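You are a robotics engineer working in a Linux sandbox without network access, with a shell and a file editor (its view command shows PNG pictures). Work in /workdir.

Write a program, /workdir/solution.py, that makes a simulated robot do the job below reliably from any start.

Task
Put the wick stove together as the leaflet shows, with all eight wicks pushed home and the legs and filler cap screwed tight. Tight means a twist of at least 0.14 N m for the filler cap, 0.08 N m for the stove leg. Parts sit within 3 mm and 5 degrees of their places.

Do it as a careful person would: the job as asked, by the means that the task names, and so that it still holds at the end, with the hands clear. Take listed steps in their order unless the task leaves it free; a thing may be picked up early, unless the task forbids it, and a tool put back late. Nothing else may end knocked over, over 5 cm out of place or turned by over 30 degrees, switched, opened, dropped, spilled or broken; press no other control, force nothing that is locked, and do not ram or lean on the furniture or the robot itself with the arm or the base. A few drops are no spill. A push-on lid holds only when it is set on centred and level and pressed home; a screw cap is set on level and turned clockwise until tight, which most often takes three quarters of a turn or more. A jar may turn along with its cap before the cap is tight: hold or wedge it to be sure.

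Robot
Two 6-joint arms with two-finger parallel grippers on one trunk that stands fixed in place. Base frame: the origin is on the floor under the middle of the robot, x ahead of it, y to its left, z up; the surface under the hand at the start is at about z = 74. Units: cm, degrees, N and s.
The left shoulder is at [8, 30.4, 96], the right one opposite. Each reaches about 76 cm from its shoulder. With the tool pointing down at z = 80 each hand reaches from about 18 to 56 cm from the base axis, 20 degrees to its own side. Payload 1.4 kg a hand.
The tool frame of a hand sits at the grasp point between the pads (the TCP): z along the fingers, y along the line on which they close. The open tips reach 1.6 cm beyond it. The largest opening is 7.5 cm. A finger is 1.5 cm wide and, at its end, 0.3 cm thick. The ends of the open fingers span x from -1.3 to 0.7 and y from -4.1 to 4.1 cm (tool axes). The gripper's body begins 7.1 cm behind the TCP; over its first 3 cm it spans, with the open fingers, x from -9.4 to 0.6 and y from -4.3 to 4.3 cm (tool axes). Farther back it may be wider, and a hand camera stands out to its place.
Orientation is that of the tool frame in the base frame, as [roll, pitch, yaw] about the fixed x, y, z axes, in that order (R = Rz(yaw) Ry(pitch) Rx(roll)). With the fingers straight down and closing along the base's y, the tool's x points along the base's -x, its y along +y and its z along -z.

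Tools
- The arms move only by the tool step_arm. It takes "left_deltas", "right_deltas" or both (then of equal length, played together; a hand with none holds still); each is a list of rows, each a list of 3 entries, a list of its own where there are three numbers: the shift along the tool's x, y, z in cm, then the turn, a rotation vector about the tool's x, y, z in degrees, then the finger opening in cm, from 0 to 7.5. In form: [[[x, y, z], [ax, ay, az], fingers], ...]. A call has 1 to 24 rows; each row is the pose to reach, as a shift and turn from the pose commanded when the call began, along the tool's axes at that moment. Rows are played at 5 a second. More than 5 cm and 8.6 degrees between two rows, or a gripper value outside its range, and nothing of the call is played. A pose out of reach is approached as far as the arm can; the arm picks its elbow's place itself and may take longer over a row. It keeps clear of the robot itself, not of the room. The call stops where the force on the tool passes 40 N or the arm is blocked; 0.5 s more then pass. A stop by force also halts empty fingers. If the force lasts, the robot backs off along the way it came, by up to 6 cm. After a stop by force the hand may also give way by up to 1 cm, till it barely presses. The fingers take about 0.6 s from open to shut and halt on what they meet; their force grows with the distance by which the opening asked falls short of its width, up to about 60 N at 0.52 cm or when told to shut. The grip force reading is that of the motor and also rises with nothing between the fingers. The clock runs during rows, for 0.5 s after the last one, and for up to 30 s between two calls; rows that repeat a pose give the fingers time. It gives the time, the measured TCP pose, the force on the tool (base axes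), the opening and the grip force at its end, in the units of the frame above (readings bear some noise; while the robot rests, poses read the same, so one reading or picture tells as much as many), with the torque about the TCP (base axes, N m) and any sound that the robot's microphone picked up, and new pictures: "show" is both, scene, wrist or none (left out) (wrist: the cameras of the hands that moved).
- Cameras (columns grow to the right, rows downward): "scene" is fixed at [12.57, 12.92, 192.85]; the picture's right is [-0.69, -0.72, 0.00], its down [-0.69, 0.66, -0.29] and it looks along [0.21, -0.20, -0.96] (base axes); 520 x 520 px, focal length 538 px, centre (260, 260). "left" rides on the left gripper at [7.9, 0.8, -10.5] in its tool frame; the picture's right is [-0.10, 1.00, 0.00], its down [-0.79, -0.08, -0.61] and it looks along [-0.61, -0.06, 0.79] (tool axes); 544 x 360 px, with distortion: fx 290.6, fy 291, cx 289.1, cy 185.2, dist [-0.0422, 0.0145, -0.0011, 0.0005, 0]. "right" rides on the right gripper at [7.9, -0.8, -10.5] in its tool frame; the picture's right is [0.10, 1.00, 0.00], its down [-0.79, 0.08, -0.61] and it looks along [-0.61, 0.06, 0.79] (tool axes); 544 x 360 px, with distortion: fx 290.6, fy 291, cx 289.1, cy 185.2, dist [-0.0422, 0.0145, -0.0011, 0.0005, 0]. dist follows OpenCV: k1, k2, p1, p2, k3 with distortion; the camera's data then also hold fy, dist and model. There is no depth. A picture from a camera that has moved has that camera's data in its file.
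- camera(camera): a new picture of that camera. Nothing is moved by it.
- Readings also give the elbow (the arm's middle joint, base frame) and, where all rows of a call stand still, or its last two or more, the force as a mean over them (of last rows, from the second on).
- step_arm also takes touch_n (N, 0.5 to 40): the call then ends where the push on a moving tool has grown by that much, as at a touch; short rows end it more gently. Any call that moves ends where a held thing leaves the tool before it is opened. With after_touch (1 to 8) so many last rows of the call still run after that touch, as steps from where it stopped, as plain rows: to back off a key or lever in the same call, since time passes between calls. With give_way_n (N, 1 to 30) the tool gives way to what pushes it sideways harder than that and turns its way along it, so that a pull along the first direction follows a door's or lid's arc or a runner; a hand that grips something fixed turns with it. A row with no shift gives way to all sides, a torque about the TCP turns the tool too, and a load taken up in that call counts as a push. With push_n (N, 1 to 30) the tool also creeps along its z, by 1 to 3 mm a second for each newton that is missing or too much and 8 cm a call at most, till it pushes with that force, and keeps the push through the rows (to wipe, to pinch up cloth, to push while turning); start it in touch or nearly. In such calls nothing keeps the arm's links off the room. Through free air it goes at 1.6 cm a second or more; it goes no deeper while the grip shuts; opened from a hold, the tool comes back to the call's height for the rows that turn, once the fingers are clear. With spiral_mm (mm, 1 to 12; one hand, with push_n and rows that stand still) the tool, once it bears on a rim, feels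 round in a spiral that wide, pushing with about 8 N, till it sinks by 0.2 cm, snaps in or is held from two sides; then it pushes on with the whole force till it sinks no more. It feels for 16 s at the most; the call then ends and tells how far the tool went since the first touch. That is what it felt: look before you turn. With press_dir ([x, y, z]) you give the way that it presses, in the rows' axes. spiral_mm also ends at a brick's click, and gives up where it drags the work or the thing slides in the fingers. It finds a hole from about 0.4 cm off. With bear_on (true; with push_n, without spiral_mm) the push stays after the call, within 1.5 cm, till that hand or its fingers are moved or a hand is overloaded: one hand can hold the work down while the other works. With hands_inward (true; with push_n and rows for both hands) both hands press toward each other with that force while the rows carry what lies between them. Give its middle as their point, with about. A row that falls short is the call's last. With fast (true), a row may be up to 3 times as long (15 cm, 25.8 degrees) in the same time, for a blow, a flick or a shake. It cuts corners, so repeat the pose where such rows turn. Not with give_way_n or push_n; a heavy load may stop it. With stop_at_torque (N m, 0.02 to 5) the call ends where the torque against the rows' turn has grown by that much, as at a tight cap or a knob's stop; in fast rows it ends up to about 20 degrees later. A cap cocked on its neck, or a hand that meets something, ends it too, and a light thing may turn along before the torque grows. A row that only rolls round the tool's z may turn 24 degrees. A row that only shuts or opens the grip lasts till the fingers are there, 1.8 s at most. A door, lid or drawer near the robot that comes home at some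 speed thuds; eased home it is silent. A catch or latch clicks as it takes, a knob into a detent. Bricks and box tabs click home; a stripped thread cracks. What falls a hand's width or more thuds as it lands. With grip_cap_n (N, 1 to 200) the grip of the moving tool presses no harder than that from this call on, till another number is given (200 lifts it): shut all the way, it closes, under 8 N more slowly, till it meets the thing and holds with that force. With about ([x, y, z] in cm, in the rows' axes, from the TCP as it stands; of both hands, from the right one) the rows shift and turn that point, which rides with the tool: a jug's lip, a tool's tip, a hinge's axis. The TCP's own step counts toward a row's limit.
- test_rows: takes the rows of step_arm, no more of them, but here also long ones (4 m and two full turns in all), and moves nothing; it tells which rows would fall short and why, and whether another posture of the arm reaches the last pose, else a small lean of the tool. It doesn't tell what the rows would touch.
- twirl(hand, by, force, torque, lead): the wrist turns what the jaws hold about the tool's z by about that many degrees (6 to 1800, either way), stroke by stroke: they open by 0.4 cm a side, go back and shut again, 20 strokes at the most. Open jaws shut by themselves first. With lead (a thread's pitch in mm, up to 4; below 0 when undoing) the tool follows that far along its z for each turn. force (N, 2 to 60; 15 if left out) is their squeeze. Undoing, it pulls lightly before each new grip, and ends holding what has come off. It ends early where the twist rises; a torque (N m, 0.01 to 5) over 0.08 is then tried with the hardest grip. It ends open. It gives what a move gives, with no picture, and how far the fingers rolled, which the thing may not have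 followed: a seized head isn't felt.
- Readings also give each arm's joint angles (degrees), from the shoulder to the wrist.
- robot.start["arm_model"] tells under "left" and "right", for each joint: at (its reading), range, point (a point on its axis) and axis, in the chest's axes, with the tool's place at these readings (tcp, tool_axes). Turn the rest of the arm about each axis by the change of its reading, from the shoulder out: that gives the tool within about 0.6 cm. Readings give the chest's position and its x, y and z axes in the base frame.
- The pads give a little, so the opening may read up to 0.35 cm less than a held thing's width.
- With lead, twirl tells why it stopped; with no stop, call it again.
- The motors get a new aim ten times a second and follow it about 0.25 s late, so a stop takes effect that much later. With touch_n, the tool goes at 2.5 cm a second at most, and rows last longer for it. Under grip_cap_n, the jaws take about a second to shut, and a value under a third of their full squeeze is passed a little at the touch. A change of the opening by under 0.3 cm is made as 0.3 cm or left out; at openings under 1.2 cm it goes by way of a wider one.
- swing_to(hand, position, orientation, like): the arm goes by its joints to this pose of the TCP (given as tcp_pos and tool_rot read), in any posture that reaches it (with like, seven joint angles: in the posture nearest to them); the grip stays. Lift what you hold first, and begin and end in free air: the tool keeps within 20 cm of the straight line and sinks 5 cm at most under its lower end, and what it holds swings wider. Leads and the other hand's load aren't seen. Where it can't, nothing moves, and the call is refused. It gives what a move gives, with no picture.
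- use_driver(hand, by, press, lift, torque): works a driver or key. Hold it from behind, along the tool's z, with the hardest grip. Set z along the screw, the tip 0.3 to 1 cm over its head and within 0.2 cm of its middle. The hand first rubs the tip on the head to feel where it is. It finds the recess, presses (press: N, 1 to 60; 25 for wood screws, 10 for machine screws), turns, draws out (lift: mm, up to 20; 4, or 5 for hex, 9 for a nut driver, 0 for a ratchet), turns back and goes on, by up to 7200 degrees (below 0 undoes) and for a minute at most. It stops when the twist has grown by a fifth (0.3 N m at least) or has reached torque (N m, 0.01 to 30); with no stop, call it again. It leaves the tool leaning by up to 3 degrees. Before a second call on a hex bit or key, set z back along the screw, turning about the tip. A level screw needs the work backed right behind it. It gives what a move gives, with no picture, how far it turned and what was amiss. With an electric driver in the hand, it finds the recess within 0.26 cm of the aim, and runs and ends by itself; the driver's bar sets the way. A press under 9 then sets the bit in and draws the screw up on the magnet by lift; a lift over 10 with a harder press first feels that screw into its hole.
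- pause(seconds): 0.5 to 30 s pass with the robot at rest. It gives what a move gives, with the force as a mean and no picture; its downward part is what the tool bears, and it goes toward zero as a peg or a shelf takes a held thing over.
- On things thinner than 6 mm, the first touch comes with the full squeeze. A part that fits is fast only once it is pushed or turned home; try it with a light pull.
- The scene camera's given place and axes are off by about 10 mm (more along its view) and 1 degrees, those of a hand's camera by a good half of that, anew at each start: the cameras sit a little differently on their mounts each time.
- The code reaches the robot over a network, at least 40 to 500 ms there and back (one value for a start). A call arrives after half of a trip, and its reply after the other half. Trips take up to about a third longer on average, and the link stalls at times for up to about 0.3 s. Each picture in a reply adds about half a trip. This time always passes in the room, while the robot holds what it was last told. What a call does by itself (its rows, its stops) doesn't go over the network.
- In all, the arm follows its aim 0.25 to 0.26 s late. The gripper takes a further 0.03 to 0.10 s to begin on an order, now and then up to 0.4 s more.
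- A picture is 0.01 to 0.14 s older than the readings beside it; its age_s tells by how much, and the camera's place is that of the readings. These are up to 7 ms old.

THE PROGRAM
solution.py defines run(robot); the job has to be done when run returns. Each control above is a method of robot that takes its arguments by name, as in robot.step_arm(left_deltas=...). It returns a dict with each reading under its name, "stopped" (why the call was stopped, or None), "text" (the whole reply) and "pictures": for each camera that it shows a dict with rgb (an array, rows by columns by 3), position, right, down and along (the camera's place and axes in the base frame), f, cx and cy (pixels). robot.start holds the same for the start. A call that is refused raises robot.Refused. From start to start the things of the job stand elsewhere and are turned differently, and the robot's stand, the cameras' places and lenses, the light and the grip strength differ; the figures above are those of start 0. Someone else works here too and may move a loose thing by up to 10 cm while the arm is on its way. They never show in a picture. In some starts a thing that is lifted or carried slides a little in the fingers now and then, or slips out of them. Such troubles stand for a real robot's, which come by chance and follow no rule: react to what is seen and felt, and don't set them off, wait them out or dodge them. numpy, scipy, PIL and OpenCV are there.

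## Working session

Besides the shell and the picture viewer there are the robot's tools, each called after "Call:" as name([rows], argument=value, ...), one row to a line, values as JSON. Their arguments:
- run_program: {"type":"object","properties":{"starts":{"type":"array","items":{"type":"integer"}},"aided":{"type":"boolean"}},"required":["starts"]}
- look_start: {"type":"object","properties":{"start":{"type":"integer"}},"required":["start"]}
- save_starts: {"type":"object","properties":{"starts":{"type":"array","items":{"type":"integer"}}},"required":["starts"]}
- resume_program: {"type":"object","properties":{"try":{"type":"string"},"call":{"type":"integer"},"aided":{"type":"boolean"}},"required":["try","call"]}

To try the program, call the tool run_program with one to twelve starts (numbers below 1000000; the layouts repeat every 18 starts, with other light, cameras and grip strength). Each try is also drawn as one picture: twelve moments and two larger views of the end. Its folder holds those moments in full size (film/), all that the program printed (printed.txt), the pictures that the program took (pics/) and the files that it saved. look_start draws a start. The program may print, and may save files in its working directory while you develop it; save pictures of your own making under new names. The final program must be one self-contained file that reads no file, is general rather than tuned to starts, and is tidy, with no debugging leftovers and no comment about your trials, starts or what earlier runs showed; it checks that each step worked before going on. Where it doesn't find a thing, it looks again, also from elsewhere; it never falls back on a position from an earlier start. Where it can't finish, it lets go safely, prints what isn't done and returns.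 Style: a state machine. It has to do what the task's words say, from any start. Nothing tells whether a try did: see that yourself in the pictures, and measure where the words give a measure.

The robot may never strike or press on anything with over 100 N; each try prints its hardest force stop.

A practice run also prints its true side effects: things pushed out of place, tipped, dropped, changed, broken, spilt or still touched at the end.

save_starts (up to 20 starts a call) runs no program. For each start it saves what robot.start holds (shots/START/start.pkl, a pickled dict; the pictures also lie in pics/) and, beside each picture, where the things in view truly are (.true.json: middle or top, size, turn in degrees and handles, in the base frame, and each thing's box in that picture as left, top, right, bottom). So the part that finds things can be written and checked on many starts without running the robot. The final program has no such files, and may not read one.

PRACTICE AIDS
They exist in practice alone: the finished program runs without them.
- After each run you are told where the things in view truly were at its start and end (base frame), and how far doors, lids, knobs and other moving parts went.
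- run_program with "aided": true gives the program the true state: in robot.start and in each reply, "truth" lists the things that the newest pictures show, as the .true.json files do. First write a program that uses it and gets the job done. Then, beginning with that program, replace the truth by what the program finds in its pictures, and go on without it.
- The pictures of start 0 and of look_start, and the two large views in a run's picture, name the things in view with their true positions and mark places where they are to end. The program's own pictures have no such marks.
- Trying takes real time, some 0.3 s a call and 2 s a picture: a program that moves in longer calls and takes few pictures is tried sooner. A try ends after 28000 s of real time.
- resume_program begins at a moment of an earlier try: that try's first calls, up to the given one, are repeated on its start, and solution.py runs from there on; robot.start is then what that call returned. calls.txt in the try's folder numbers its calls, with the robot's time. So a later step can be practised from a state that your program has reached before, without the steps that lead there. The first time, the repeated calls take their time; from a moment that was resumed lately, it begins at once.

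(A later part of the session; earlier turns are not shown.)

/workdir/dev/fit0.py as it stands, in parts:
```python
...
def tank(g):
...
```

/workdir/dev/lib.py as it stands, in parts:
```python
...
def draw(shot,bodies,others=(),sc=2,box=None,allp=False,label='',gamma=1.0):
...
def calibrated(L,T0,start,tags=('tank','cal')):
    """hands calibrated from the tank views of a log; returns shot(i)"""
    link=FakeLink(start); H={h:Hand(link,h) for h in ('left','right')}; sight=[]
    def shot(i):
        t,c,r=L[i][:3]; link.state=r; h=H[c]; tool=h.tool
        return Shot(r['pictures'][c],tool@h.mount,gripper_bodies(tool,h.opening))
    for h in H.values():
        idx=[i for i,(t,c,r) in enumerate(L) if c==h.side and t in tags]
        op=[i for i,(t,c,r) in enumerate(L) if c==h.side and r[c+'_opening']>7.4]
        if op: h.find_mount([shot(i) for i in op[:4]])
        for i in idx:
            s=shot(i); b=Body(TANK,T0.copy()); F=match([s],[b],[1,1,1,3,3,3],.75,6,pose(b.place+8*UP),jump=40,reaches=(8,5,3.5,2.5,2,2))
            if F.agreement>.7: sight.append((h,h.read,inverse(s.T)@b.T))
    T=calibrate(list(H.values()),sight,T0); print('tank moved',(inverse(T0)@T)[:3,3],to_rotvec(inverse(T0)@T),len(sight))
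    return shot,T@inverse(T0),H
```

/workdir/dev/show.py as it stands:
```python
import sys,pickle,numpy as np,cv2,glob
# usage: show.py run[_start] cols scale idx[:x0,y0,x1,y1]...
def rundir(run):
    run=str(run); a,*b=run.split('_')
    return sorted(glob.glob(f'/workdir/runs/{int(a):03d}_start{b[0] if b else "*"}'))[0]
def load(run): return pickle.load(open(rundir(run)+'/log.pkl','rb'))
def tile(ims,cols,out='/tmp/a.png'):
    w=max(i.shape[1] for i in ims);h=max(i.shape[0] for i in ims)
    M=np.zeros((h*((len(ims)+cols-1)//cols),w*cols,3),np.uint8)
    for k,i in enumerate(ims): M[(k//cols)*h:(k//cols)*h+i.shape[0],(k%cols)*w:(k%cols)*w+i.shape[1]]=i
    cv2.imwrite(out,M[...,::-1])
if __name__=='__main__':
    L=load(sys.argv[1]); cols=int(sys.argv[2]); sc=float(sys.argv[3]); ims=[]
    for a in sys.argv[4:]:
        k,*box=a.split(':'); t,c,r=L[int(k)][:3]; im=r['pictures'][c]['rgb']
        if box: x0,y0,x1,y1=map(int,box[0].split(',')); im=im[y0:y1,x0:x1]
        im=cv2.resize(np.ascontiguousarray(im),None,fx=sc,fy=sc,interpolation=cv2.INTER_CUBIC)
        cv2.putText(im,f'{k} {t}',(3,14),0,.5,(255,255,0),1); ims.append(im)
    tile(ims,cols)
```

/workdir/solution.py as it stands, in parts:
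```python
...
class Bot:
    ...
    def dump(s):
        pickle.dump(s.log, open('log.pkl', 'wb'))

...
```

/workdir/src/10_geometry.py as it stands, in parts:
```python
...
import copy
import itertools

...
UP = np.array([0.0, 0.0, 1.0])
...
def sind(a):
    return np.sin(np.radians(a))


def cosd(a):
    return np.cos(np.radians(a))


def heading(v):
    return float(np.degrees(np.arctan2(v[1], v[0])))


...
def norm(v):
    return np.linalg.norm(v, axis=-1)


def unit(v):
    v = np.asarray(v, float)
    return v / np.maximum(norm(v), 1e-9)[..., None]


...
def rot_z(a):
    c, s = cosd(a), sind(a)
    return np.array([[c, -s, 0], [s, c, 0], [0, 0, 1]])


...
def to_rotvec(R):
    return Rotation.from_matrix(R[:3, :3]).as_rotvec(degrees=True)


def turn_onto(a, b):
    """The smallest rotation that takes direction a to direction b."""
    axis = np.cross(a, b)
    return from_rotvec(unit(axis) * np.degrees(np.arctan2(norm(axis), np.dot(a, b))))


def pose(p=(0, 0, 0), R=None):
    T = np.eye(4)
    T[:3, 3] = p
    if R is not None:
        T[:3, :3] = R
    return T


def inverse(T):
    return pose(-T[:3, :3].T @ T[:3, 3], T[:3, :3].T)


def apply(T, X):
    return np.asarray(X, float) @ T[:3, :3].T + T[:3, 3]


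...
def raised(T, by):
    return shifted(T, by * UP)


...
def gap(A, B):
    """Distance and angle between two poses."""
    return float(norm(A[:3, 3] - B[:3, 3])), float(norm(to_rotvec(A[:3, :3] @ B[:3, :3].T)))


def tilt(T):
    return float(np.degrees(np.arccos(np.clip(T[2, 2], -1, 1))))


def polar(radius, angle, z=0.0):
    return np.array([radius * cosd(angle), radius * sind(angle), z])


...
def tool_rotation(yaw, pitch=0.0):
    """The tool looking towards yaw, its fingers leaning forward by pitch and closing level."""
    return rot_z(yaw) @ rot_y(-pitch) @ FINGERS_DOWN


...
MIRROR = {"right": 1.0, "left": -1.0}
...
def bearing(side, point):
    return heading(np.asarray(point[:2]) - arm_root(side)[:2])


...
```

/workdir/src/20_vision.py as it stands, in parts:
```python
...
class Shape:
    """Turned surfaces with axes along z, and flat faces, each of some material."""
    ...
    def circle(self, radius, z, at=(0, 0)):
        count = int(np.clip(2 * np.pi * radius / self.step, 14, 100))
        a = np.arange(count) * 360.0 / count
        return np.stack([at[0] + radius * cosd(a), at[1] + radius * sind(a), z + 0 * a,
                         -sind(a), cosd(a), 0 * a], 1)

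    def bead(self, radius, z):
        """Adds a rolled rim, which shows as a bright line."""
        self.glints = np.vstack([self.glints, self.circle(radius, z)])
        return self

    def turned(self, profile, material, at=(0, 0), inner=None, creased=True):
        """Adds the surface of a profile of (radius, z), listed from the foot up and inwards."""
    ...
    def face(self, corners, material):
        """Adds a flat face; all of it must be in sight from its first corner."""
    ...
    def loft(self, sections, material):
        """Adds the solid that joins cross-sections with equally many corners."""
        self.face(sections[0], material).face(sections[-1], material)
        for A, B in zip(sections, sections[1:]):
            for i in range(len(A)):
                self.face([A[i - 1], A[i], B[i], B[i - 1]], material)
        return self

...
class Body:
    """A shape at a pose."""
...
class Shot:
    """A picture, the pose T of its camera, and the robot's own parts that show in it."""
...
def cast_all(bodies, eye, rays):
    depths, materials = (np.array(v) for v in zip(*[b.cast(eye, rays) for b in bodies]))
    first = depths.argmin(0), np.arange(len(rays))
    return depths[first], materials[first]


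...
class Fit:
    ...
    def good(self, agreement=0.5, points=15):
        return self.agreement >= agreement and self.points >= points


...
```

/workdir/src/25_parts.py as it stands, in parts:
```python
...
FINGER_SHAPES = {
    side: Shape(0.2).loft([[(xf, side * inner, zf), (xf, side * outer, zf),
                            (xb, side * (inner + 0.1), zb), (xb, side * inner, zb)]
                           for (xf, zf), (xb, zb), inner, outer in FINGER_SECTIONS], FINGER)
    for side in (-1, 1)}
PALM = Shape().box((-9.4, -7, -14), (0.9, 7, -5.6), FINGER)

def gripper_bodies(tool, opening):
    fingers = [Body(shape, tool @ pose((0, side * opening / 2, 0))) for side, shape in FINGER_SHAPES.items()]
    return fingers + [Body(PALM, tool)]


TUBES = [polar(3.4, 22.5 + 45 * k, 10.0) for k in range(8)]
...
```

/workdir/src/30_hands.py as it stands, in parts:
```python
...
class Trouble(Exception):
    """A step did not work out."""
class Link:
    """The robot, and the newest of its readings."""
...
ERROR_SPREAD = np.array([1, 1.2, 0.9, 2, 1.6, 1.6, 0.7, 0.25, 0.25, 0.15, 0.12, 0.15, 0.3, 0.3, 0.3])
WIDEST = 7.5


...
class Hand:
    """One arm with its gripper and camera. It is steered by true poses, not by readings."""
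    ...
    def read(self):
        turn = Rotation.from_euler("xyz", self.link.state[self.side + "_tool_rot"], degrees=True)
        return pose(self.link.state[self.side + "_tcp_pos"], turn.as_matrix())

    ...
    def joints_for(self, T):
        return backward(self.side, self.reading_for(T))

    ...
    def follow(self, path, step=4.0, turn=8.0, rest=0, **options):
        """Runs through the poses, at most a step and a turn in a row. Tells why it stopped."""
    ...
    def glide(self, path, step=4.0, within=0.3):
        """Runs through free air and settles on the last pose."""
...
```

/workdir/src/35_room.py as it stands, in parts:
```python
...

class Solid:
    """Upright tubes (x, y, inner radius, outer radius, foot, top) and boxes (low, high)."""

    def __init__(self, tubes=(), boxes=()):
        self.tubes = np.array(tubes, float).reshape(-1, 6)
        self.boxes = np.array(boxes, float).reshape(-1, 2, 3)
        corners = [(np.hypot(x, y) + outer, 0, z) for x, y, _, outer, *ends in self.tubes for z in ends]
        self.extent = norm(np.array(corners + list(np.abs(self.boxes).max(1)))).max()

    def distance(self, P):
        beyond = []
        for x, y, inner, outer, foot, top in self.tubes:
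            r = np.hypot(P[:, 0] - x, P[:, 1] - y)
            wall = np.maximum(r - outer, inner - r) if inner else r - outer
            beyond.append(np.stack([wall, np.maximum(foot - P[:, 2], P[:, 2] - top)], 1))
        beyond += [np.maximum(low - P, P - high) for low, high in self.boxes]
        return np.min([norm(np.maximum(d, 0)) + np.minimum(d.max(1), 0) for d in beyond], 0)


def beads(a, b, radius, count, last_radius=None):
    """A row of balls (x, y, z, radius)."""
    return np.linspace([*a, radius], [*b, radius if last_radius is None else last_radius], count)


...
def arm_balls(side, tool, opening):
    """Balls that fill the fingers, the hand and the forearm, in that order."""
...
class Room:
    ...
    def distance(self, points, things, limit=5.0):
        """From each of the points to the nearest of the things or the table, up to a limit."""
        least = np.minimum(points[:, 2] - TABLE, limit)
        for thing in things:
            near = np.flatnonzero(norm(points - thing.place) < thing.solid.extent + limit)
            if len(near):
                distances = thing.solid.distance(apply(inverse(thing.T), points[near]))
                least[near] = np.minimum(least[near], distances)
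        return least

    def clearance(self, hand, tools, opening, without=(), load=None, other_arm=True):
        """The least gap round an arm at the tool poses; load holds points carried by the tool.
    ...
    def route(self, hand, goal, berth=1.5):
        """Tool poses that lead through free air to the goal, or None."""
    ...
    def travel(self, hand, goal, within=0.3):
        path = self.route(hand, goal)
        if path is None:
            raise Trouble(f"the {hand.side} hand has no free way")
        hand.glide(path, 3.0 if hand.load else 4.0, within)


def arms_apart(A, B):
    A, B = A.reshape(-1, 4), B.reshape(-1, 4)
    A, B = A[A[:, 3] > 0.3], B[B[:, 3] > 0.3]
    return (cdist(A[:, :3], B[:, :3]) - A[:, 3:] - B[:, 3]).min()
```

View /tmp/a.png

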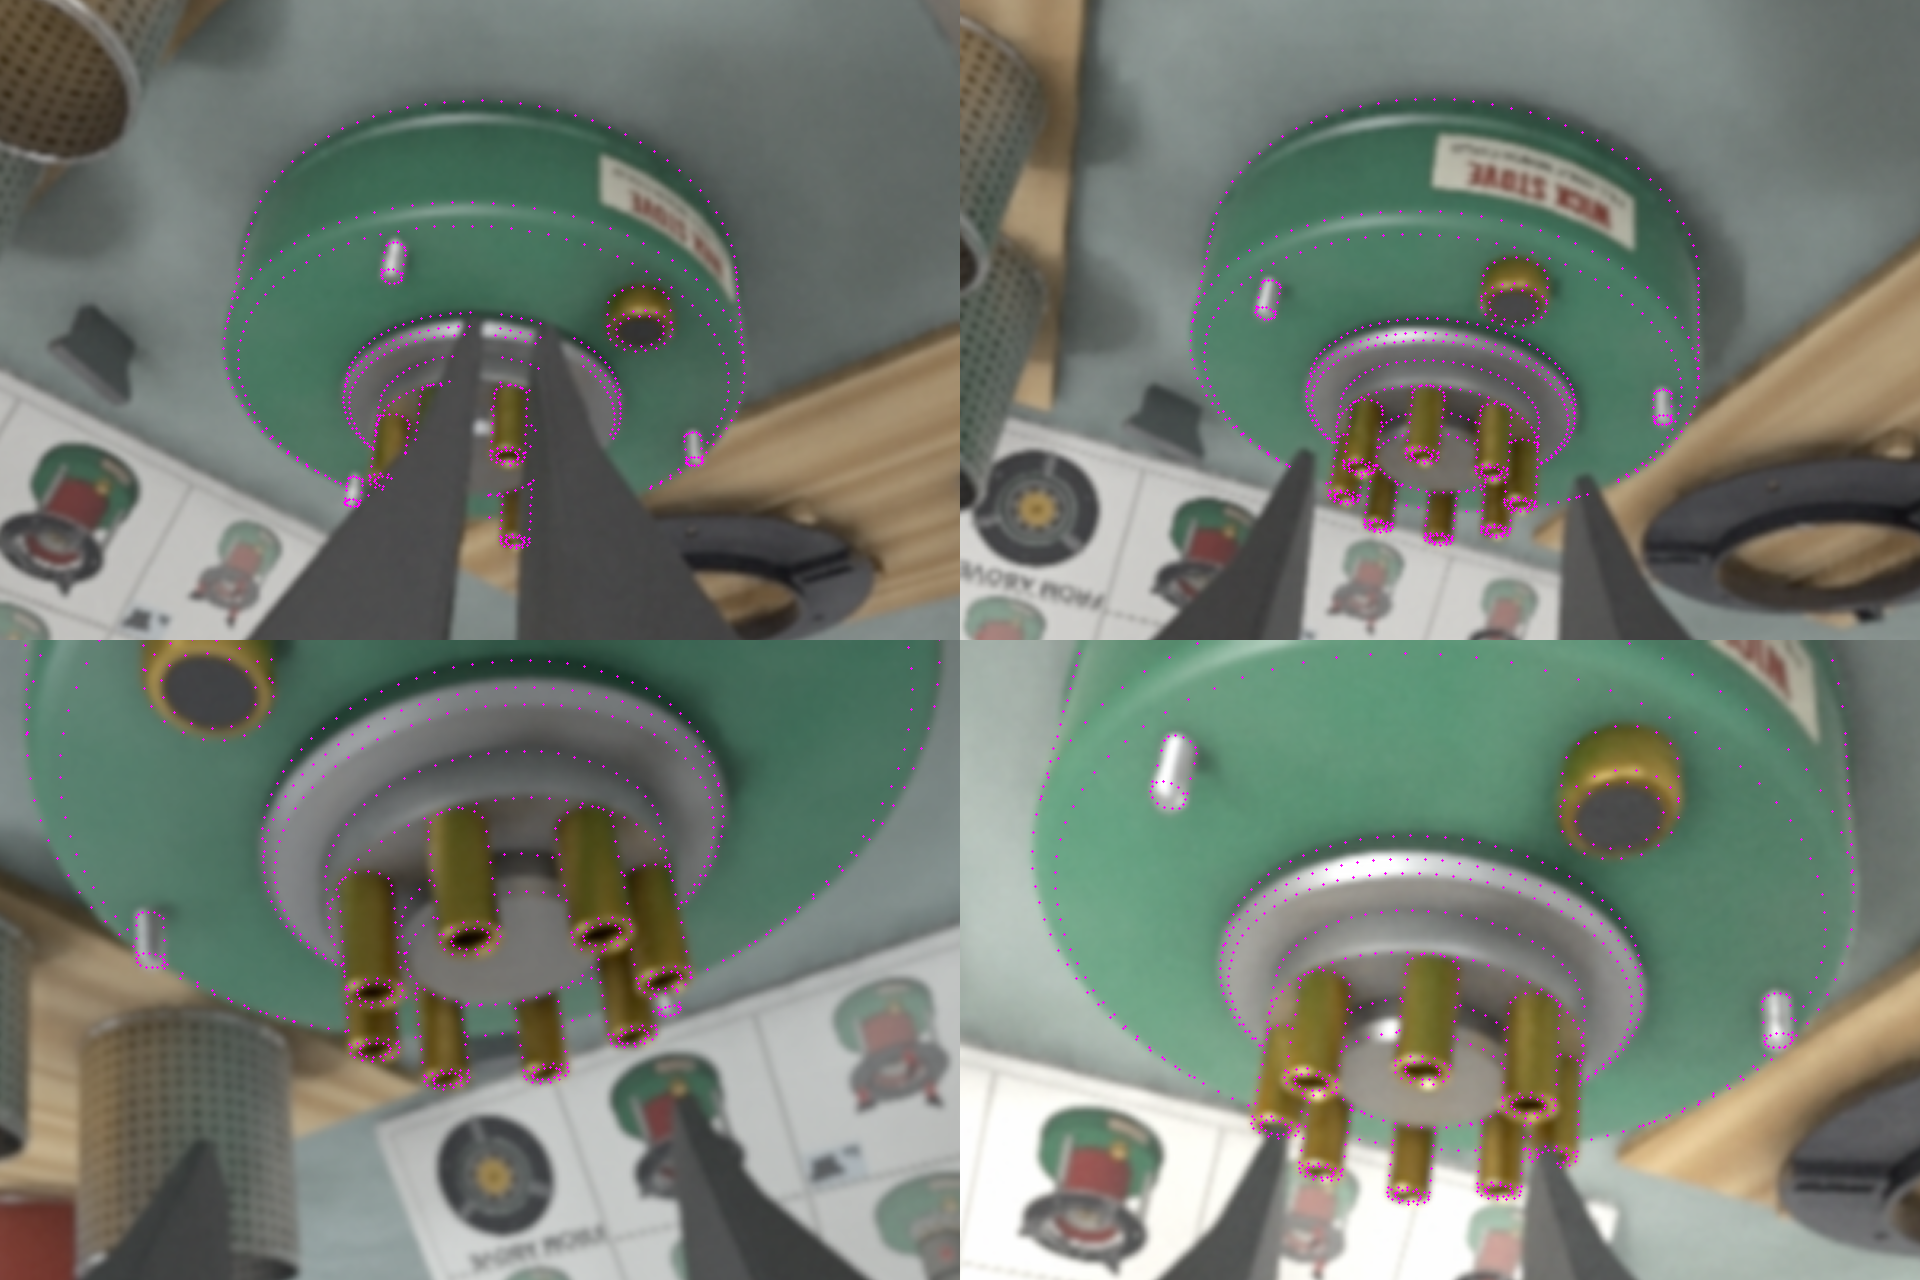

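```bash
cd /workdir && df -h . | tail -1 && head -12 runs/005_start3/calls.txt | cut -c1-200 && python3 - <<'E'
s=open('/workdir/src/25_parts.py').read()
s=s[:s.index('TUBES = ')]
s+='''TUBES = [polar(3.36, 22.5 + 45 * k, 10.0) for k in range(8)]
STUDS = [polar(8.6, 120 * k, 6.8) for k in range(3)]
NECK = np.array([-7.92, 0.0, 6.67])
TANK_TOP = 5.62
SLOTS = [pose(polar(8.41, 60 + 120 * k), rot_z(60 + 120 * k)) for k in range(3)]


def tank_shape():
    shape = Shape(0.35).turned([(10.07, 0.54), (9.92, 5.26), (9.35, TANK_TOP), (0, TANK_TOP)], GREEN)
    shape.turned([(5.28, TANK_TOP), (5.28, 6.25), (5.05, 6.4), (3.95, 6.4), (3.95, 7.5),
                  (2.3, 7.5), (2.3, 8.41), (0, 8.41)], STEEL)
    for x, y, z in TUBES:
        shape.turned([(0.57, 7.5), (0.57, z), (0.37, z)], BRASS, (x, y))
        shape.turned([(0.37, z), (0, z)], HOLE, (x, y))
    shape.turned([(1.05, TANK_TOP), (1.05, NECK[2]), (0.78, NECK[2])], BRASS, NECK)
    shape.turned([(0.78, NECK[2]), (0, NECK[2])], HOLE, NECK)
    for x, y, z in STUDS:
        shape.turned([(0.32, TANK_TOP), (0.32, z), (0, z)], STEEL, (x, y))
    return shape


def sleeve_shape(radius, height):
    shape = Shape().turned([(radius - 0.1, 0), (radius - 0.1, height)], MESH, creased=False)
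    shape.creases = shape.circle(radius - 0.05, 0)
    return shape.bead(radius, height)


def leg_shape():
    shape = Shape().turned([(0.65, 0), (0.65, 10.5), (0.73, 10.5), (0.73, 13)], STEEL)
    return shape.turned([(0.73, 13), (0.2, 13)], LIP).turned([(0.2, 13), (0.2, 13.9), (0, 13.9)], BORE)


def ring_shape():
    shape = Shape(0.4).turned([(6.03, 0), (10.4, 0), (10.4, 0.33), (6.33, 0.33), (6.33, 1.6),
                               (6.03, 1.6), (6.03, 0)], IRON)
    for stud, slot in zip(STUDS, SLOTS):
        shape.turned([(0.35, 0.34), (0, 0.34)], BORE, stud)
        shape.box((-1.85, -0.76, 0.33), (1.82, 0.76, 1.19), IRON, slot)
        shape.face(apply(slot, [(1.56 * x, 0.49 * y, 1.2) for x, y in ((-1, -1), (1, -1), (1, 1), (-1, 1))]), HOLE)
    return shape


def rest_shape():
    half = [(1.5, 1.48), (2.2, 2.45), (2.2, 3.03)]
    profile = half + [(-x, z) for x, z in half[::-1]] + [(-1.5, 0), (1.5, 0)]
    return Shape(0.25).loft([[(x, y, z) for x, z in profile] for y in (-0.42, 0.42)], IRON)


class Grip:
    """A way to hold a part: the tool's pose in the part's frame, and how wide the part is there."""

    def __init__(self, point, depth, yaw, pitch, width, room=1.6, cost=0.0):
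        """The fingers' middle passes through the point, and their tips end a depth below it."""
        R = tool_rotation(yaw, pitch)
        lowest = max(-(R @ corner)[2] for corner in ((0.53, 0, 1.63), (-0.77, 0, 1.46)))
        spot = min((lowest - depth) / cosd(pitch), 1.1)
        pad = np.array([-0.1 - 0.25 * (1.1 - spot), 0, spot])
        place = np.asarray(point, float) - R @ pad
        place[2] = point[2] - depth + lowest
        self.T, self.width, self.pitch = pose(place, R), width, pitch
        self.opening = min(WIDEST, width + room)
        self.cost = cost + abs(pitch - 10) / 10


class Kind:
    """What is known of a sort of part beforehand."""

    def __init__(self, name, shape, solid, grips=(), turns=15):
        self.name, self.shape, self.solid, self.grips = name, shape, solid, grips
        self.turns = [pose(R=rot_z(a)) for a in range(0, 360, turns)]
        self.round = turns <= 15
        self.hull = solid.surface()
        self.height = self.hull[:, 2].max()
        self.radius = norm(self.hull[:, :2]).max()


class Thing(Body):
    """Something on the table."""

    def __init__(self, kind, T):
        super().__init__(kind.shape, T)
        self.kind, self.fitted = kind, False

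    @property
    def middle(self):
        return apply(self.T, self.kind.height / 2 * UP)


def rod(radius, height, inner=0.0):
    return Solid(tubes=[(0, 0, inner, radius, 0, height)])


def grips_across(z, depth, width, room=1.6):
    return [Grip((0, 0, z), depth, 0, pitch, width, room) for pitch in PITCHES]


def grips_on_wall(radius, z, depth, width, room, places=(90,)):
    return [Grip(polar(radius, place, z), depth, place + way, pitch, width, room)
            for place in places for way in (-90, 90) for pitch in PITCHES]


PITCHES = range(0, 61, 10)
TANK = Kind("tank", tank_shape(), Solid(
    [(0, 0, 0, 10, 0, TANK_TOP), (0, 0, 0, 5.3, 5, 6.4), (0, 0, 0, 3.95, 6, 10), (*NECK[:2], 0, 1.05, 5, 6.7)]
    + [(x, y, 0, 0.32, 5, z) for x, y, z in STUDS]), turns=360)
CAP = Kind("filler cap", Shape(0.2).turned([(1.48, 0), (1.48, 1.2), (0, 1.2)], BRASS), rod(1.5, 1.2),
           grips_across(0.75, 0.45, 3.0))
WICK = Kind("wick", Shape().turned([(0, 0), (0.28, 0), (0.4, 0.3), (0.4, 10.2), (0.3, 10.4), (0, 10.4)], COTTON),
            rod(0.4, 10.4), grips_across(6.0, 1.0, 0.8, 1.4))
NARROW = Kind("narrow sleeve", sleeve_shape(2.62, 7.0), rod(2.65, 7.0), grips_across(6.0, 1.0, 5.2))
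SPREADER = Kind("flame spreader", Shape(0.2).turned(
    [(2.3, 0), (2.3, 0.62), (2.9, 0.62), (2.9, 0.82), (0.65, 0.82), (0.65, 2.6), (0, 2.6)], BRASS),
    Solid([(0, 0, 0, 2.9, 0, 0.85), (0, 0, 0, 0.65, 0, 2.6)]), grips_across(1.85, 0.7, 1.3))
WIDE = Kind("wide sleeve", sleeve_shape(4.35, 9.8), rod(4.35, 9.8, 4.15), grips_on_wall(4.25, 8.8, 0.9, 0.2, 1.3))
CASING = Kind("casing", Shape(0.4).turned([(5.5, 0), (5.5, 12.5)], RED, inner=INSIDE),
              rod(5.6, 12.5, 5.4), grips_on_wall(5.5, 11.5, 0.8, 0.2, 1.3))
LEG = Kind("leg", leg_shape(), Solid([(0, 0, 0, 0.73, 0, 13), (0, 0, 0, 0.2, 13, 13.9)]),
           grips_across(12.0, 1.0, 1.45, 1.2))
RING = Kind("top ring", ring_shape(), Solid([(0, 0, 6.03, 10.4, 0, 0.35), (0, 0, 6.03, 6.33, 0, 1.6)]),
            grips_on_wall(8.2, 0.25, 0.6, 4.37, 1.4, (-25, 0, 25)), turns=120)
REST = Kind("pan rest", rest_shape(), Solid(boxes=[((-1.5, -0.43, 0), (1.5, 0.43, 2)),
                                                   ((-2.2, -0.43, 1.9), (2.2, 0.43, 3.03))]),
            grips_across(2.2, 0.8, 0.85)
            + [Grip((0, 0, 2.72), 0.6, 90, pitch, 4.4, cost=1.5) for pitch in PITCHES], turns=180)
'''
s=s.replace('''PALM = Shape()''','''WIDEST = 7.5
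PALM = Shape()''')
open('/workdir/src/25_parts.py','w').write(s)
h=open('/workdir/src/30_hands.py').read().replace("WIDEST = 7.5\n","",1); open('/workdir/src/30_hands.py','w').write(h)
r=open('/workdir/src/35_room.py').read()
i,j=r.index('class Solid'),r.index('def beads')
solid=r[i:j].rstrip()+'''

    def surface(self):
        """Points all over the outside."""
        points = []
        for x, y, _, outer, foot, top in self.tubes:
            angles = np.linspace(0, 360, int(np.clip(4 * outer, 4, 30)), endpoint=False)
            points += [polar(outer, a, z) + (x, y, 0) for a in angles
                       for z in np.linspace(foot, top, 2 + int((top - foot) / 2.5))]
        for low, high in self.boxes:
            points += list(itertools.product(*zip(low, high)))
        return np.array(points)


'''
r=(r[:i]+r[j:]).replace('thing.solid','thing.kind.solid'); open('/workdir/src/35_room.py','w').write(r)
s=open('/workdir/src/25_parts.py').read().replace('class Grip:',solid+'class Grip:'); open('/workdir/src/25_parts.py','w').write(s)
E
sed -i 's/Body(TANK,/Body(TANK.shape,/' dev/lib.py
cat > src/50_handling.py <<'E'
# ---------------------------------------------------------------------------------------------
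# Looking closely, picking up and steering
# ---------------------------------------------------------------------------------------------


def strain(hand, T):
    """How awkward a tool pose is for an arm; infinite where it is out of reach."""
    q, leeway = hand.joints_for(T)
    if leeway < 3:
        return np.inf
    return max(0, 15 - leeway) / 4 + (q[5] / 60) ** 2 + ((q[4] - 90) / 35) ** 2


def view_pose(hand, point, distance, yaw, pitch, aside=24.0):
    """The tool pose from which the camera sees the point in front of the fingertips."""
    R = tool_rotation(yaw, pitch)
    return pose(point - R @ (hand.mount[:3, 3] + distance * np.array([-sind(aside), 0, cosd(aside)])), R)


class Plan:
    """Which hand takes a thing how, and the thing's poses (of all alike) at both ends."""

    def __init__(self, hand, grip, start, goal):
        self.hand, self.grip, self.start, self.goal = hand, grip, start, goal


class Worker(Room):
    """The room, with the skills that all steps share."""

    def __init__(self, link):
        super().__init__([Hand(link, "left"), Hand(link, "right")])
        self.link, self.tank = link, None

    # Looking

    def scenery(self, hand, without=()):
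        """What may hide something from a hand's camera."""
        other = self.other(hand)
        things = [t for t in self.things if t.shape and t not in without]
        return things + gripper_bodies(other.tool, other.opening)

    def hidden(self, hand, T, points, without=()):
        """The share of the points that a hand's camera would not see from the tool pose."""
        eye = apply(T, hand.mount[:3, 3])
        bodies = self.scenery(hand, without) + gripper_bodies(T, WIDEST)
        return np.mean(cast_all(bodies, eye, unit(points - eye))[0] < norm(points - eye) - 0.8)

    def viewpoints(self, hand, points, without, distance=22.0, slant=45.0, cost=None):
        """Free tool poses from which the points are in sight, best first."""
        middle, options = points.mean(0), []
        for far, yaw, pitch in itertools.product((0, 4, 9, 15), range(-90, 91, 18), range(0, 61, 10)):
            T = view_pose(hand, middle, distance + far, bearing(hand.side, middle) + yaw, pitch)
            price = strain(hand, T) + far / 4 + ((pitch + 24 - slant) / 15) ** 2
            if price < np.inf:
                options.append((price + (cost(T) if cost else 0), len(options), T, False))
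        heapq.heapify(options)
        while options and options[0][0] < np.inf:
            price, index, T, checked = heapq.heappop(options)
            if checked:
                yield T
            elif self.clearance(hand, [T], WIDEST) > 2.0:
                heapq.heappush(options, (price + 15 * self.hidden(hand, T, points, without), index, T, True))

    def go_to_any(self, hand, poses, tries=6):
        for T in itertools.islice(poses, tries):
            path = self.route(hand, T)
            if path is not None:
                return hand.glide(path, within=0.8)
        raise Trouble(f"the {hand.side} hand finds no place to look from")

    def anchored(self, hand, loose=1.0):
        """A picture whose camera pose is set right by the stove in it, or None."""
        shot = hand.shot()
        stove = [t for t in self.things if t.fitted]
        bodies = [Body(t.shape, t.T) for t in stove]
        spread = loose * np.array([0.4, 0.4, 0.4, 0.6, 0.6, 0.8])
        outcome = match([shot], bodies, spread, 0.66, 3, raised(self.tank.T, 9), others=self.scenery(hand, stove),
                        jump=int(10 * loose))
        if not outcome.good(0.5, 40):
            return None
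        shot.T = inverse(outcome.motion) @ shot.T
        return shot

    def refit(self, thing, shots, hand, spread, jump=8):
        return match(shots, [thing], spread, 0.75, 4, pose(thing.middle), others=self.scenery(hand, [thing]),
                     jump=jump)

    # Planning

    def plan(self, thing, goals, lift=3.0, drop=3.0, sweep=0.0):
        """The handiest way to take the thing to one of the goals, or None.

        It must come up by lift, go down by drop, and there swing round by sweep degrees.
        """
        options = []
        for hand, grip in itertools.product(self.hands, thing.kind.grips):
            ends = [[T @ turn for T in poses for turn in thing.kind.turns] for poses in ([thing.T], goals)]
            ranked = [sorted(((strain(hand, T @ grip.T), k) for k, T in enumerate(end))) for end in ends]
            ranked = [[(price, end[k]) for price, k in r if price < np.inf] for r, end in zip(ranked, ends)]
            if all(ranked):
                options.append((grip.cost + ranked[0][0][0] + ranked[1][0][0], hand, grip, ranked))
        best, lowest = None, np.inf
        for bound, hand, grip, (starts, places) in sorted(options, key=lambda option: option[0]):
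            if bound >= lowest:
                break
            first = self.best_end(hand, thing, grip, starts, lift, 0.0)
            last = first and self.best_end(hand, thing, grip, places, drop, sweep)
            if last and grip.cost + first[0] + last[0] < lowest:
                best, lowest = Plan(hand, grip, first[1], last[1]), grip.cost + first[0] + last[0]
        return best

    def best_end(self, hand, thing, grip, ranked, rise, sweep):
        best = None
        for price, T in ranked:
            if best and price >= best[0]:
                break
            tools = [raised(T @ grip.T, h) for h in (0, rise / 2, rise)]
            tools += [T @ pose(R=rot_z(a * sweep)) @ grip.T for a in (-0.5, -0.25, 0.25, 0.5) if sweep]
            price = max(strain(hand, tool) for tool in tools)
            if price < np.inf:
                room = self.clearance(hand, tools, grip.opening, [thing], other_arm=False)
                price += 4 * max(0, 1.0 - room) if room > 0.1 else np.inf
            if price < (best[0] if best else np.inf):
                best = price, T
        return best

    # Moving things

    def make_way(self, hand, tools):
        """Parks the other hand unless it is well clear of this one at the tool poses."""
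        other = self.other(hand)
        balls = np.stack([arm_balls(hand.side, T, WIDEST) for T in tools])
        if arms_apart(balls, arm_balls(other.side, other.tool, other.opening)) < 4:
            self.park(other)

    def park(self, hand):
        side = -MIRROR[hand.side]
        self.travel(hand, pose((22, side * 52, 103), tool_rotation(side * 45, 10)), 1.0)

    def pick(self, thing, plan, lift=3.0):
        """Takes the thing, looking at it once more from just above."""
        hand, grip = plan.hand, plan.grip
        thing.T = plan.start
        above = thing.kind.height - (grip.T[2, 3] - 1.7) + 1.2 if tilt(thing.T) < 45 else 3.0
        self.make_way(hand, [thing.T @ grip.T, raised(thing.T @ grip.T, above)])
        hand.asked = grip.opening
        self.travel(hand, raised(thing.T @ grip.T, above))
        if not self.refit(thing, [hand.shot()], hand, [0.4, 0.4, 0.15, 0.3, 0.3, 0.01 if thing.kind.round else 2]).good():
            raise Trouble(f"the {thing.kind.name} is not where it was")
        hand.glide([raised(thing.T @ grip.T, above)], within=0.12)
        hand.follow([thing.T @ grip.T], rest=1, touch_n=12)
        width = hand.grip(0)
        if not grip.width - 0.45 < width < grip.width + 0.45:
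            raise Trouble(f"the fingers missed the {thing.kind.name}")
        hand.load, hand.hold = thing, inverse(hand.tool) @ thing.T
        hand.hold[1, 3] = inverse(grip.T)[1, 3]
        hand.follow([raised(hand.tool, lift)], step=1.5, rest=1)

    def watch(self, hand, point, tools):
        """Sets the other hand to see the point from the side while this one works at the poses."""
        watcher = self.other(hand)
        balls = np.stack([arm_balls(hand.side, T, max(hand.opening, hand.asked) + 1) for T in tools])
        eye = apply(tools[0], hand.mount[:3, 3])

        def cost(T):
            room = arms_apart(balls, arm_balls(watcher.side, T, WIDEST))
            crossing = abs(sind(heading(point - apply(T, watcher.mount[:3, 3])) - heading(point - eye)))
            return 6 * (1 - crossing) + max(0, 7 - room) if room > 4 else np.inf

        watcher.asked = WIDEST
        points = point + np.array([polar(0.6, a, z) for a in (0, 120, 240) for z in (0, 1)])
        self.go_to_any(watcher, self.viewpoints(watcher, points, [hand.load], 22, 58, cost))
        return watcher

    def sight_load(self, hand, watcher, loose=1.0):
        """Sees where the held thing is, in relation to the stove."""
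        thing = hand.load
        shots = [shot for shot in (self.anchored(hand), self.anchored(watcher)) if shot]
        tool = shots[0].T @ inverse(hand.mount) if len(shots) == 2 else hand.tool
        body = Body(thing.shape, tool @ hand.hold)
        others = [t for t in self.things if t.shape and t is not thing] + gripper_bodies(tool, hand.opening)
        spread = loose * np.array([0.3, 0.3, 0.3, 2, 2, 0.01 if thing.kind.round else 2])
        outcome = match(shots, [body], spread, 0.7, 3, pose(tool[:3, 3]), others=others, jump=int(8 * loose))
        if not outcome.good(0.4):
            raise Trouble(f"the {thing.kind.name} is not seen in the fingers")
        hand.hold = inverse(tool) @ body.T
        thing.T = hand.tool @ hand.hold
        return body.T

    def steer(self, hand, watcher, goal, within=0.06, rounds=5):
        """Brings the held thing to the goal by eye. Gives the pose at which it was last seen."""
        for turn in range(rounds):
            seen = self.sight_load(hand, watcher)
            if hand.load.kind.round:
                goal = pose(goal[:3, 3], turn_onto(seen[:3, 2], goal[:3, 2]) @ seen[:3, :3])
            off, angle = goal[:3, 3] - seen[:3, 3], gap(goal, seen)[1]
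            if (norm(off[:2]) < within and abs(off[2]) < 0.3 and angle < 1) or turn == rounds - 1:
                return seen
            hand.glide([goal @ inverse(seen) @ hand.tool], step=1.0, within=0.08)

    def let_go(self, hand, opening, rise):
        hand.aim = hand.read @ hand.lag
        hand.load = None
        hand.grip(opening)
        hand.follow([raised(hand.tool, rise)], step=1.5)
E
sed -i 's/^import itertools/import heapq\nimport itertools/' src/10_geometry.py
cat > dev/hooks.py <<'E'


# ======================= development hooks =======================
import os, io, pickle, time, sys, traceback
np.set_printoptions(precision=2, suppress=True, linewidth=220)
DEV = dict(n=0, log=None, fits=[], t0=time.time(), calls=[], last=None)
def note(*a):
    DEV['log'].write(' '.join(str(x) for x in a) + '\n'); DEV['log'].flush()
_call = Link.call
def _logged(self, control, **k):
    DEV['n'] += 1
    r = _call(self, control, **k)
    side = [s for s in ('left', 'right') if s + '_deltas' in k or k.get('hand') == s]
    if control != 'camera':
        opts = {a: (np.round(b, 2).tolist() if not isinstance(b, str) else b) for a, b in k.items() if 'deltas' not in a}
        s = side[0] if side else 'left'
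        extra = {a: b for a, b in r.items() if not a.startswith(('left', 'right', 'chest')) and a not in ('stopped', 'text', 'clock', 'pictures', 'truth', 'arm_model')}
        rows = k.get(s + '_deltas')
        note(f"#{DEV['n']} t{r['clock']:.0f} {control[:5]} {s[0]}", (len(rows), np.round(rows[-1][0], 2).tolist(), round(float(norm(np.array(rows[-1][1])))), rows[-1][2]) if rows else '', opts or '', '->', r[s + '_tcp_pos'], 'F', r[s + '_force'], 'M', r[s + '_moment'], 'o', r[s + '_opening'], r[s + '_grip_force'], ('STOP ' + r['stopped']) if r['stopped'] else '', extra or '')
    else:
        r['pictures'][k['camera']]['call'] = (DEV['n'], k['camera']); note(f"#{DEV['n']} pic {k['camera']}")
    DEV['last'] = r
    return r
Link.call = _logged
_shot_init = Shot.__init__
def _init(self, picture, *a, **k):
    _shot_init(self, picture, *a, **k); self.call = picture.get('call', (0, 'x')); self.dir = os.getcwd()
Shot.__init__ = _init
def _shapes():
    d = {('kind', k.name): k.shape for k in globals().values() if isinstance(k, Kind) and k.shape}
    d.update({('finger', s): f for s, f in FINGER_SHAPES.items()}); d['palm', 0] = PALM
    return d
_match = match
def match(shots, bodies, spread, *a, **k):
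    names = {id(v): n for n, v in _shapes().items()}
    pack = lambda B: [(names.get(id(b.shape)), b.T.copy()) for b in B]
    before = pack(bodies); t = time.time()
    out = _match(shots, bodies, spread, *a, **k)
    name = (before[0][0] or ('', '?'))[1]
    c = apply(before[0][1], [0, 0, 0])
    note(f"   fit{len(DEV['fits'])} {name} {[s.call[0] for s in shots]} a={out.agreement:.2f} n={out.points} d={apply(out.motion, c) - c} r={to_rotvec(out.motion)} {time.time() - t:.1f}s")
    DEV['fits'].append(dict(shots=[(s.call, s.T.copy(), [(names[id(f)], T) for f, T in s.fingers]) for s in shots], before=before, after=pack(bodies), spread=spread, a=a, k={**k, 'others': pack(k.get('others', ()))}, agreement=out.agreement))
    return out
class _P(pickle.Pickler):
    def persistent_id(self, o):
        if isinstance(o, Kind): return ('kind', o.name)
        if isinstance(o, Link): return ('link',)
        if isinstance(o, Shape): return ('shape', [n for n, v in _shapes().items() if v is o][0])
        if isinstance(o, type) and globals().get(o.__name__) is o: return ('class', o.__name__)
    def reducer_override(self, o):
        if globals().get(type(o).__name__) is type(o): return object.__new__, (type(o),), o.__dict__
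        return NotImplemented
def checkpoint(obj, label=''):
    os.makedirs('cp', exist_ok=True)
    with open(f"cp/{DEV['n']}.pkl", 'wb') as f: _P(f).dump(obj)
    note(f"== checkpoint {DEV['n']} {label} real {time.time() - DEV['t0']:.0f}s")
def restore(path, link):
    class U(pickle.Unpickler):
        def persistent_load(self, p):
            if p[0] == 'kind': return [k for k in globals().values() if isinstance(k, Kind) and k.name == p[1]][0]
            if p[0] == 'shape': return _shapes()[p[1]]
            return link if p[0] == 'link' else globals()[p[1]]
    DEV['n'] = int(os.path.basename(path)[:-4])
    return U(open(path, 'rb')).load()
def truth(link, name): return [t for t in link.state.get('truth', []) if t['name'] == name]
def dev_run(body):
    def run(robot):
        DEV['log'] = open('log.txt', 'w')
        try: body(robot)
        except Exception:
            note(traceback.format_exc()); print(traceback.format_exc()[-700:])
        finally:
            pickle.dump(DEV['fits'], open('fits.pkl', 'wb')); note('real %.0f s' % (time.time() - DEV['t0']))
    return run
E
cat > dev/build.py <<'E'
import sys,glob
# build.py [extra files...] : src/*.py (+ dev/hooks.py + extras) -> solution.py ; KEY=VALUE args are appended
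src='\n\n'.join(open(f).read().strip('\n')+'\n' for f in sorted(glob.glob('/workdir/src/*.py')))
files=[a for a in sys.argv[1:] if '=' not in a]
if files: src+=open('/workdir/dev/hooks.py').read()+''.join('\n'+a+'\n' for a in sys.argv[1:] if '=' in a)+''.join('\n'+open('/workdir/dev/'+f).read() for f in files)
compile(src,'solution.py','exec'); open('/workdir/solution.py','w').write(src); print(len(src.splitlines()),'lines')
E
cat > dev/fits.py <<'E'
# fits.py run cols scale WxH idx... : draws logged fits -> /tmp/a.png
exec(open('/workdir/dev/lib.py').read())
from show import rundir
def shapes():
    d={('kind',k.name):k.shape for k in globals().values() if isinstance(k,Kind) and k.shape}
    d.update({('finger',s):f for s,f in FINGER_SHAPES.items()}); d['palm',0]=PALM; return d
def picture(run,call):
    f=f'{rundir(run)}/pics/{call[0]:03d}_{call[1]}'
    p=json.load(open(f+'.json')); p['rgb']=cv2.imread(f+'.png')[...,::-1]; return p
def unpack(run,F):
    SH=shapes(); B=lambda L:[Body(SH[n],T.copy()) for n,T in L if n in SH]; shots=[]
    for call,T,fing in F['shots']:
        s=Shot(picture(run,call),T); s.fingers=[(SH[n],t) for n,t in fing]; s.call=call; shots.append(s)
    return shots,B(F['before']),B(F['after']),B(F['k']['others'])
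def fits(run): return pickle.load(open(rundir(run)+'/fits.pkl','rb'))
if __name__=='__main__':
    run=sys.argv[1]; FS=fits(run); ims=[]; box=tuple(map(int,sys.argv[4].split('x')))
    for a in sys.argv[5:]:
        F=FS[int(a.rstrip('b'))]; shots,b0,b1,oth=unpack(run,F)
        for s in shots: ims.append(draw(s,b0 if a[-1]=='b' else b1,oth,sc=float(sys.argv[3]),box=box,gamma=.8,label=f"{a} #{s.call[0]} {F['agreement']:.2f}"))
    tile(ims,int(sys.argv[2]))
E
cat runs/005_start3/pics/$(ls runs/005_start3/pics | grep json | tail -1) | head -c 700; python3 dev/summ.py | head -12 | cut -c1-260
```

```text
/dev/vda        252G  2.1G   80G   3% /
1 2.0 s step_arm
2 3.9 s step_arm
3 4.0 s camera
4 5.1 s step_arm
5 5.2 s camera
6 7.0 s step_arm
7 7.0 s camera
8 9.2 s step_arm
9 9.3 s camera
10 10.9 s step_arm
11 13.5 s step_arm
12 15.3 s step_arm
{"position": [29.98, 16.92, 91.99], "right": [0.9627, 0.2671, -0.0434], "down": [0.2394, -0.766, 0.5966], "along": [0.1261, -0.5848, -0.8013], "f": 290.6, "cx": 289.1, "cy": 185.2, "fy": 291.0, "dist": [-0.0422, 0.0145, -0.0011, 0.0005, 0], "model": "radial", "age_s": 0.022}== start 0 [31.24, 36.2, 97.9] [30.64, -29.96, 97.94] [ 12.57  12.92 192.85] 537.8
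   wicks 8 [[25.5, -13.7, 80.2]] [[25.5, -38.2, 80.2]] [0.8, 0.8, 10.4] -90.0
   ['stove tank', [42.3, 2.2, 79.0], [20.0, 20.0, 10.0], -92.0, 0, [74.0, 84.0]])
   ['narrow pierced sleeve', [23.5, -0.7, 77.5], [5.3, 5.3, 7.0], 111.0, 0, [74.0, 81.0]])
   ['flame spreader', [34.5, -24.0, 76.3], [5.8, 5.8, 2.6], -90.0, 0, [75.0, 77.6]])
   ['wide pierced sleeve', [46.6, -20.2, 79.9], [8.7, 8.7, 9.8], -171.0, 0, [75.0, 84.8]])
   ['burner casing', [53.5, -41.6, 80.9], [11.2, 11.2, 12.5], -56.0, 7, [73.9, 87.8]])
   ['top ring', [43.0, 27.7, 77.0], [20.8, 20.8, 1.6], -93.0, 0, [76.2, 77.8]])
   ['pan rest', [21.0, -20.2, 75.5], [4.4, 0.9, 3.0], -42.0, 0, [74.0, 77.0]])
   ['pan rest', [21.3, -38.6, 75.5], [4.4, 0.9, 3.0], -71.0, 0, [74.0, 77.0]])
== start 1 [29.34, 40.96, 98.13] [31.45, -23.91, 98.16] [  8.24  22.79 183.46] 561.0
   wicks 8 [[35.5, -8.7, 80.2]] [[35.5, -33.2, 80.2]] [0.8, 0.8, 10.4] -90.0
```

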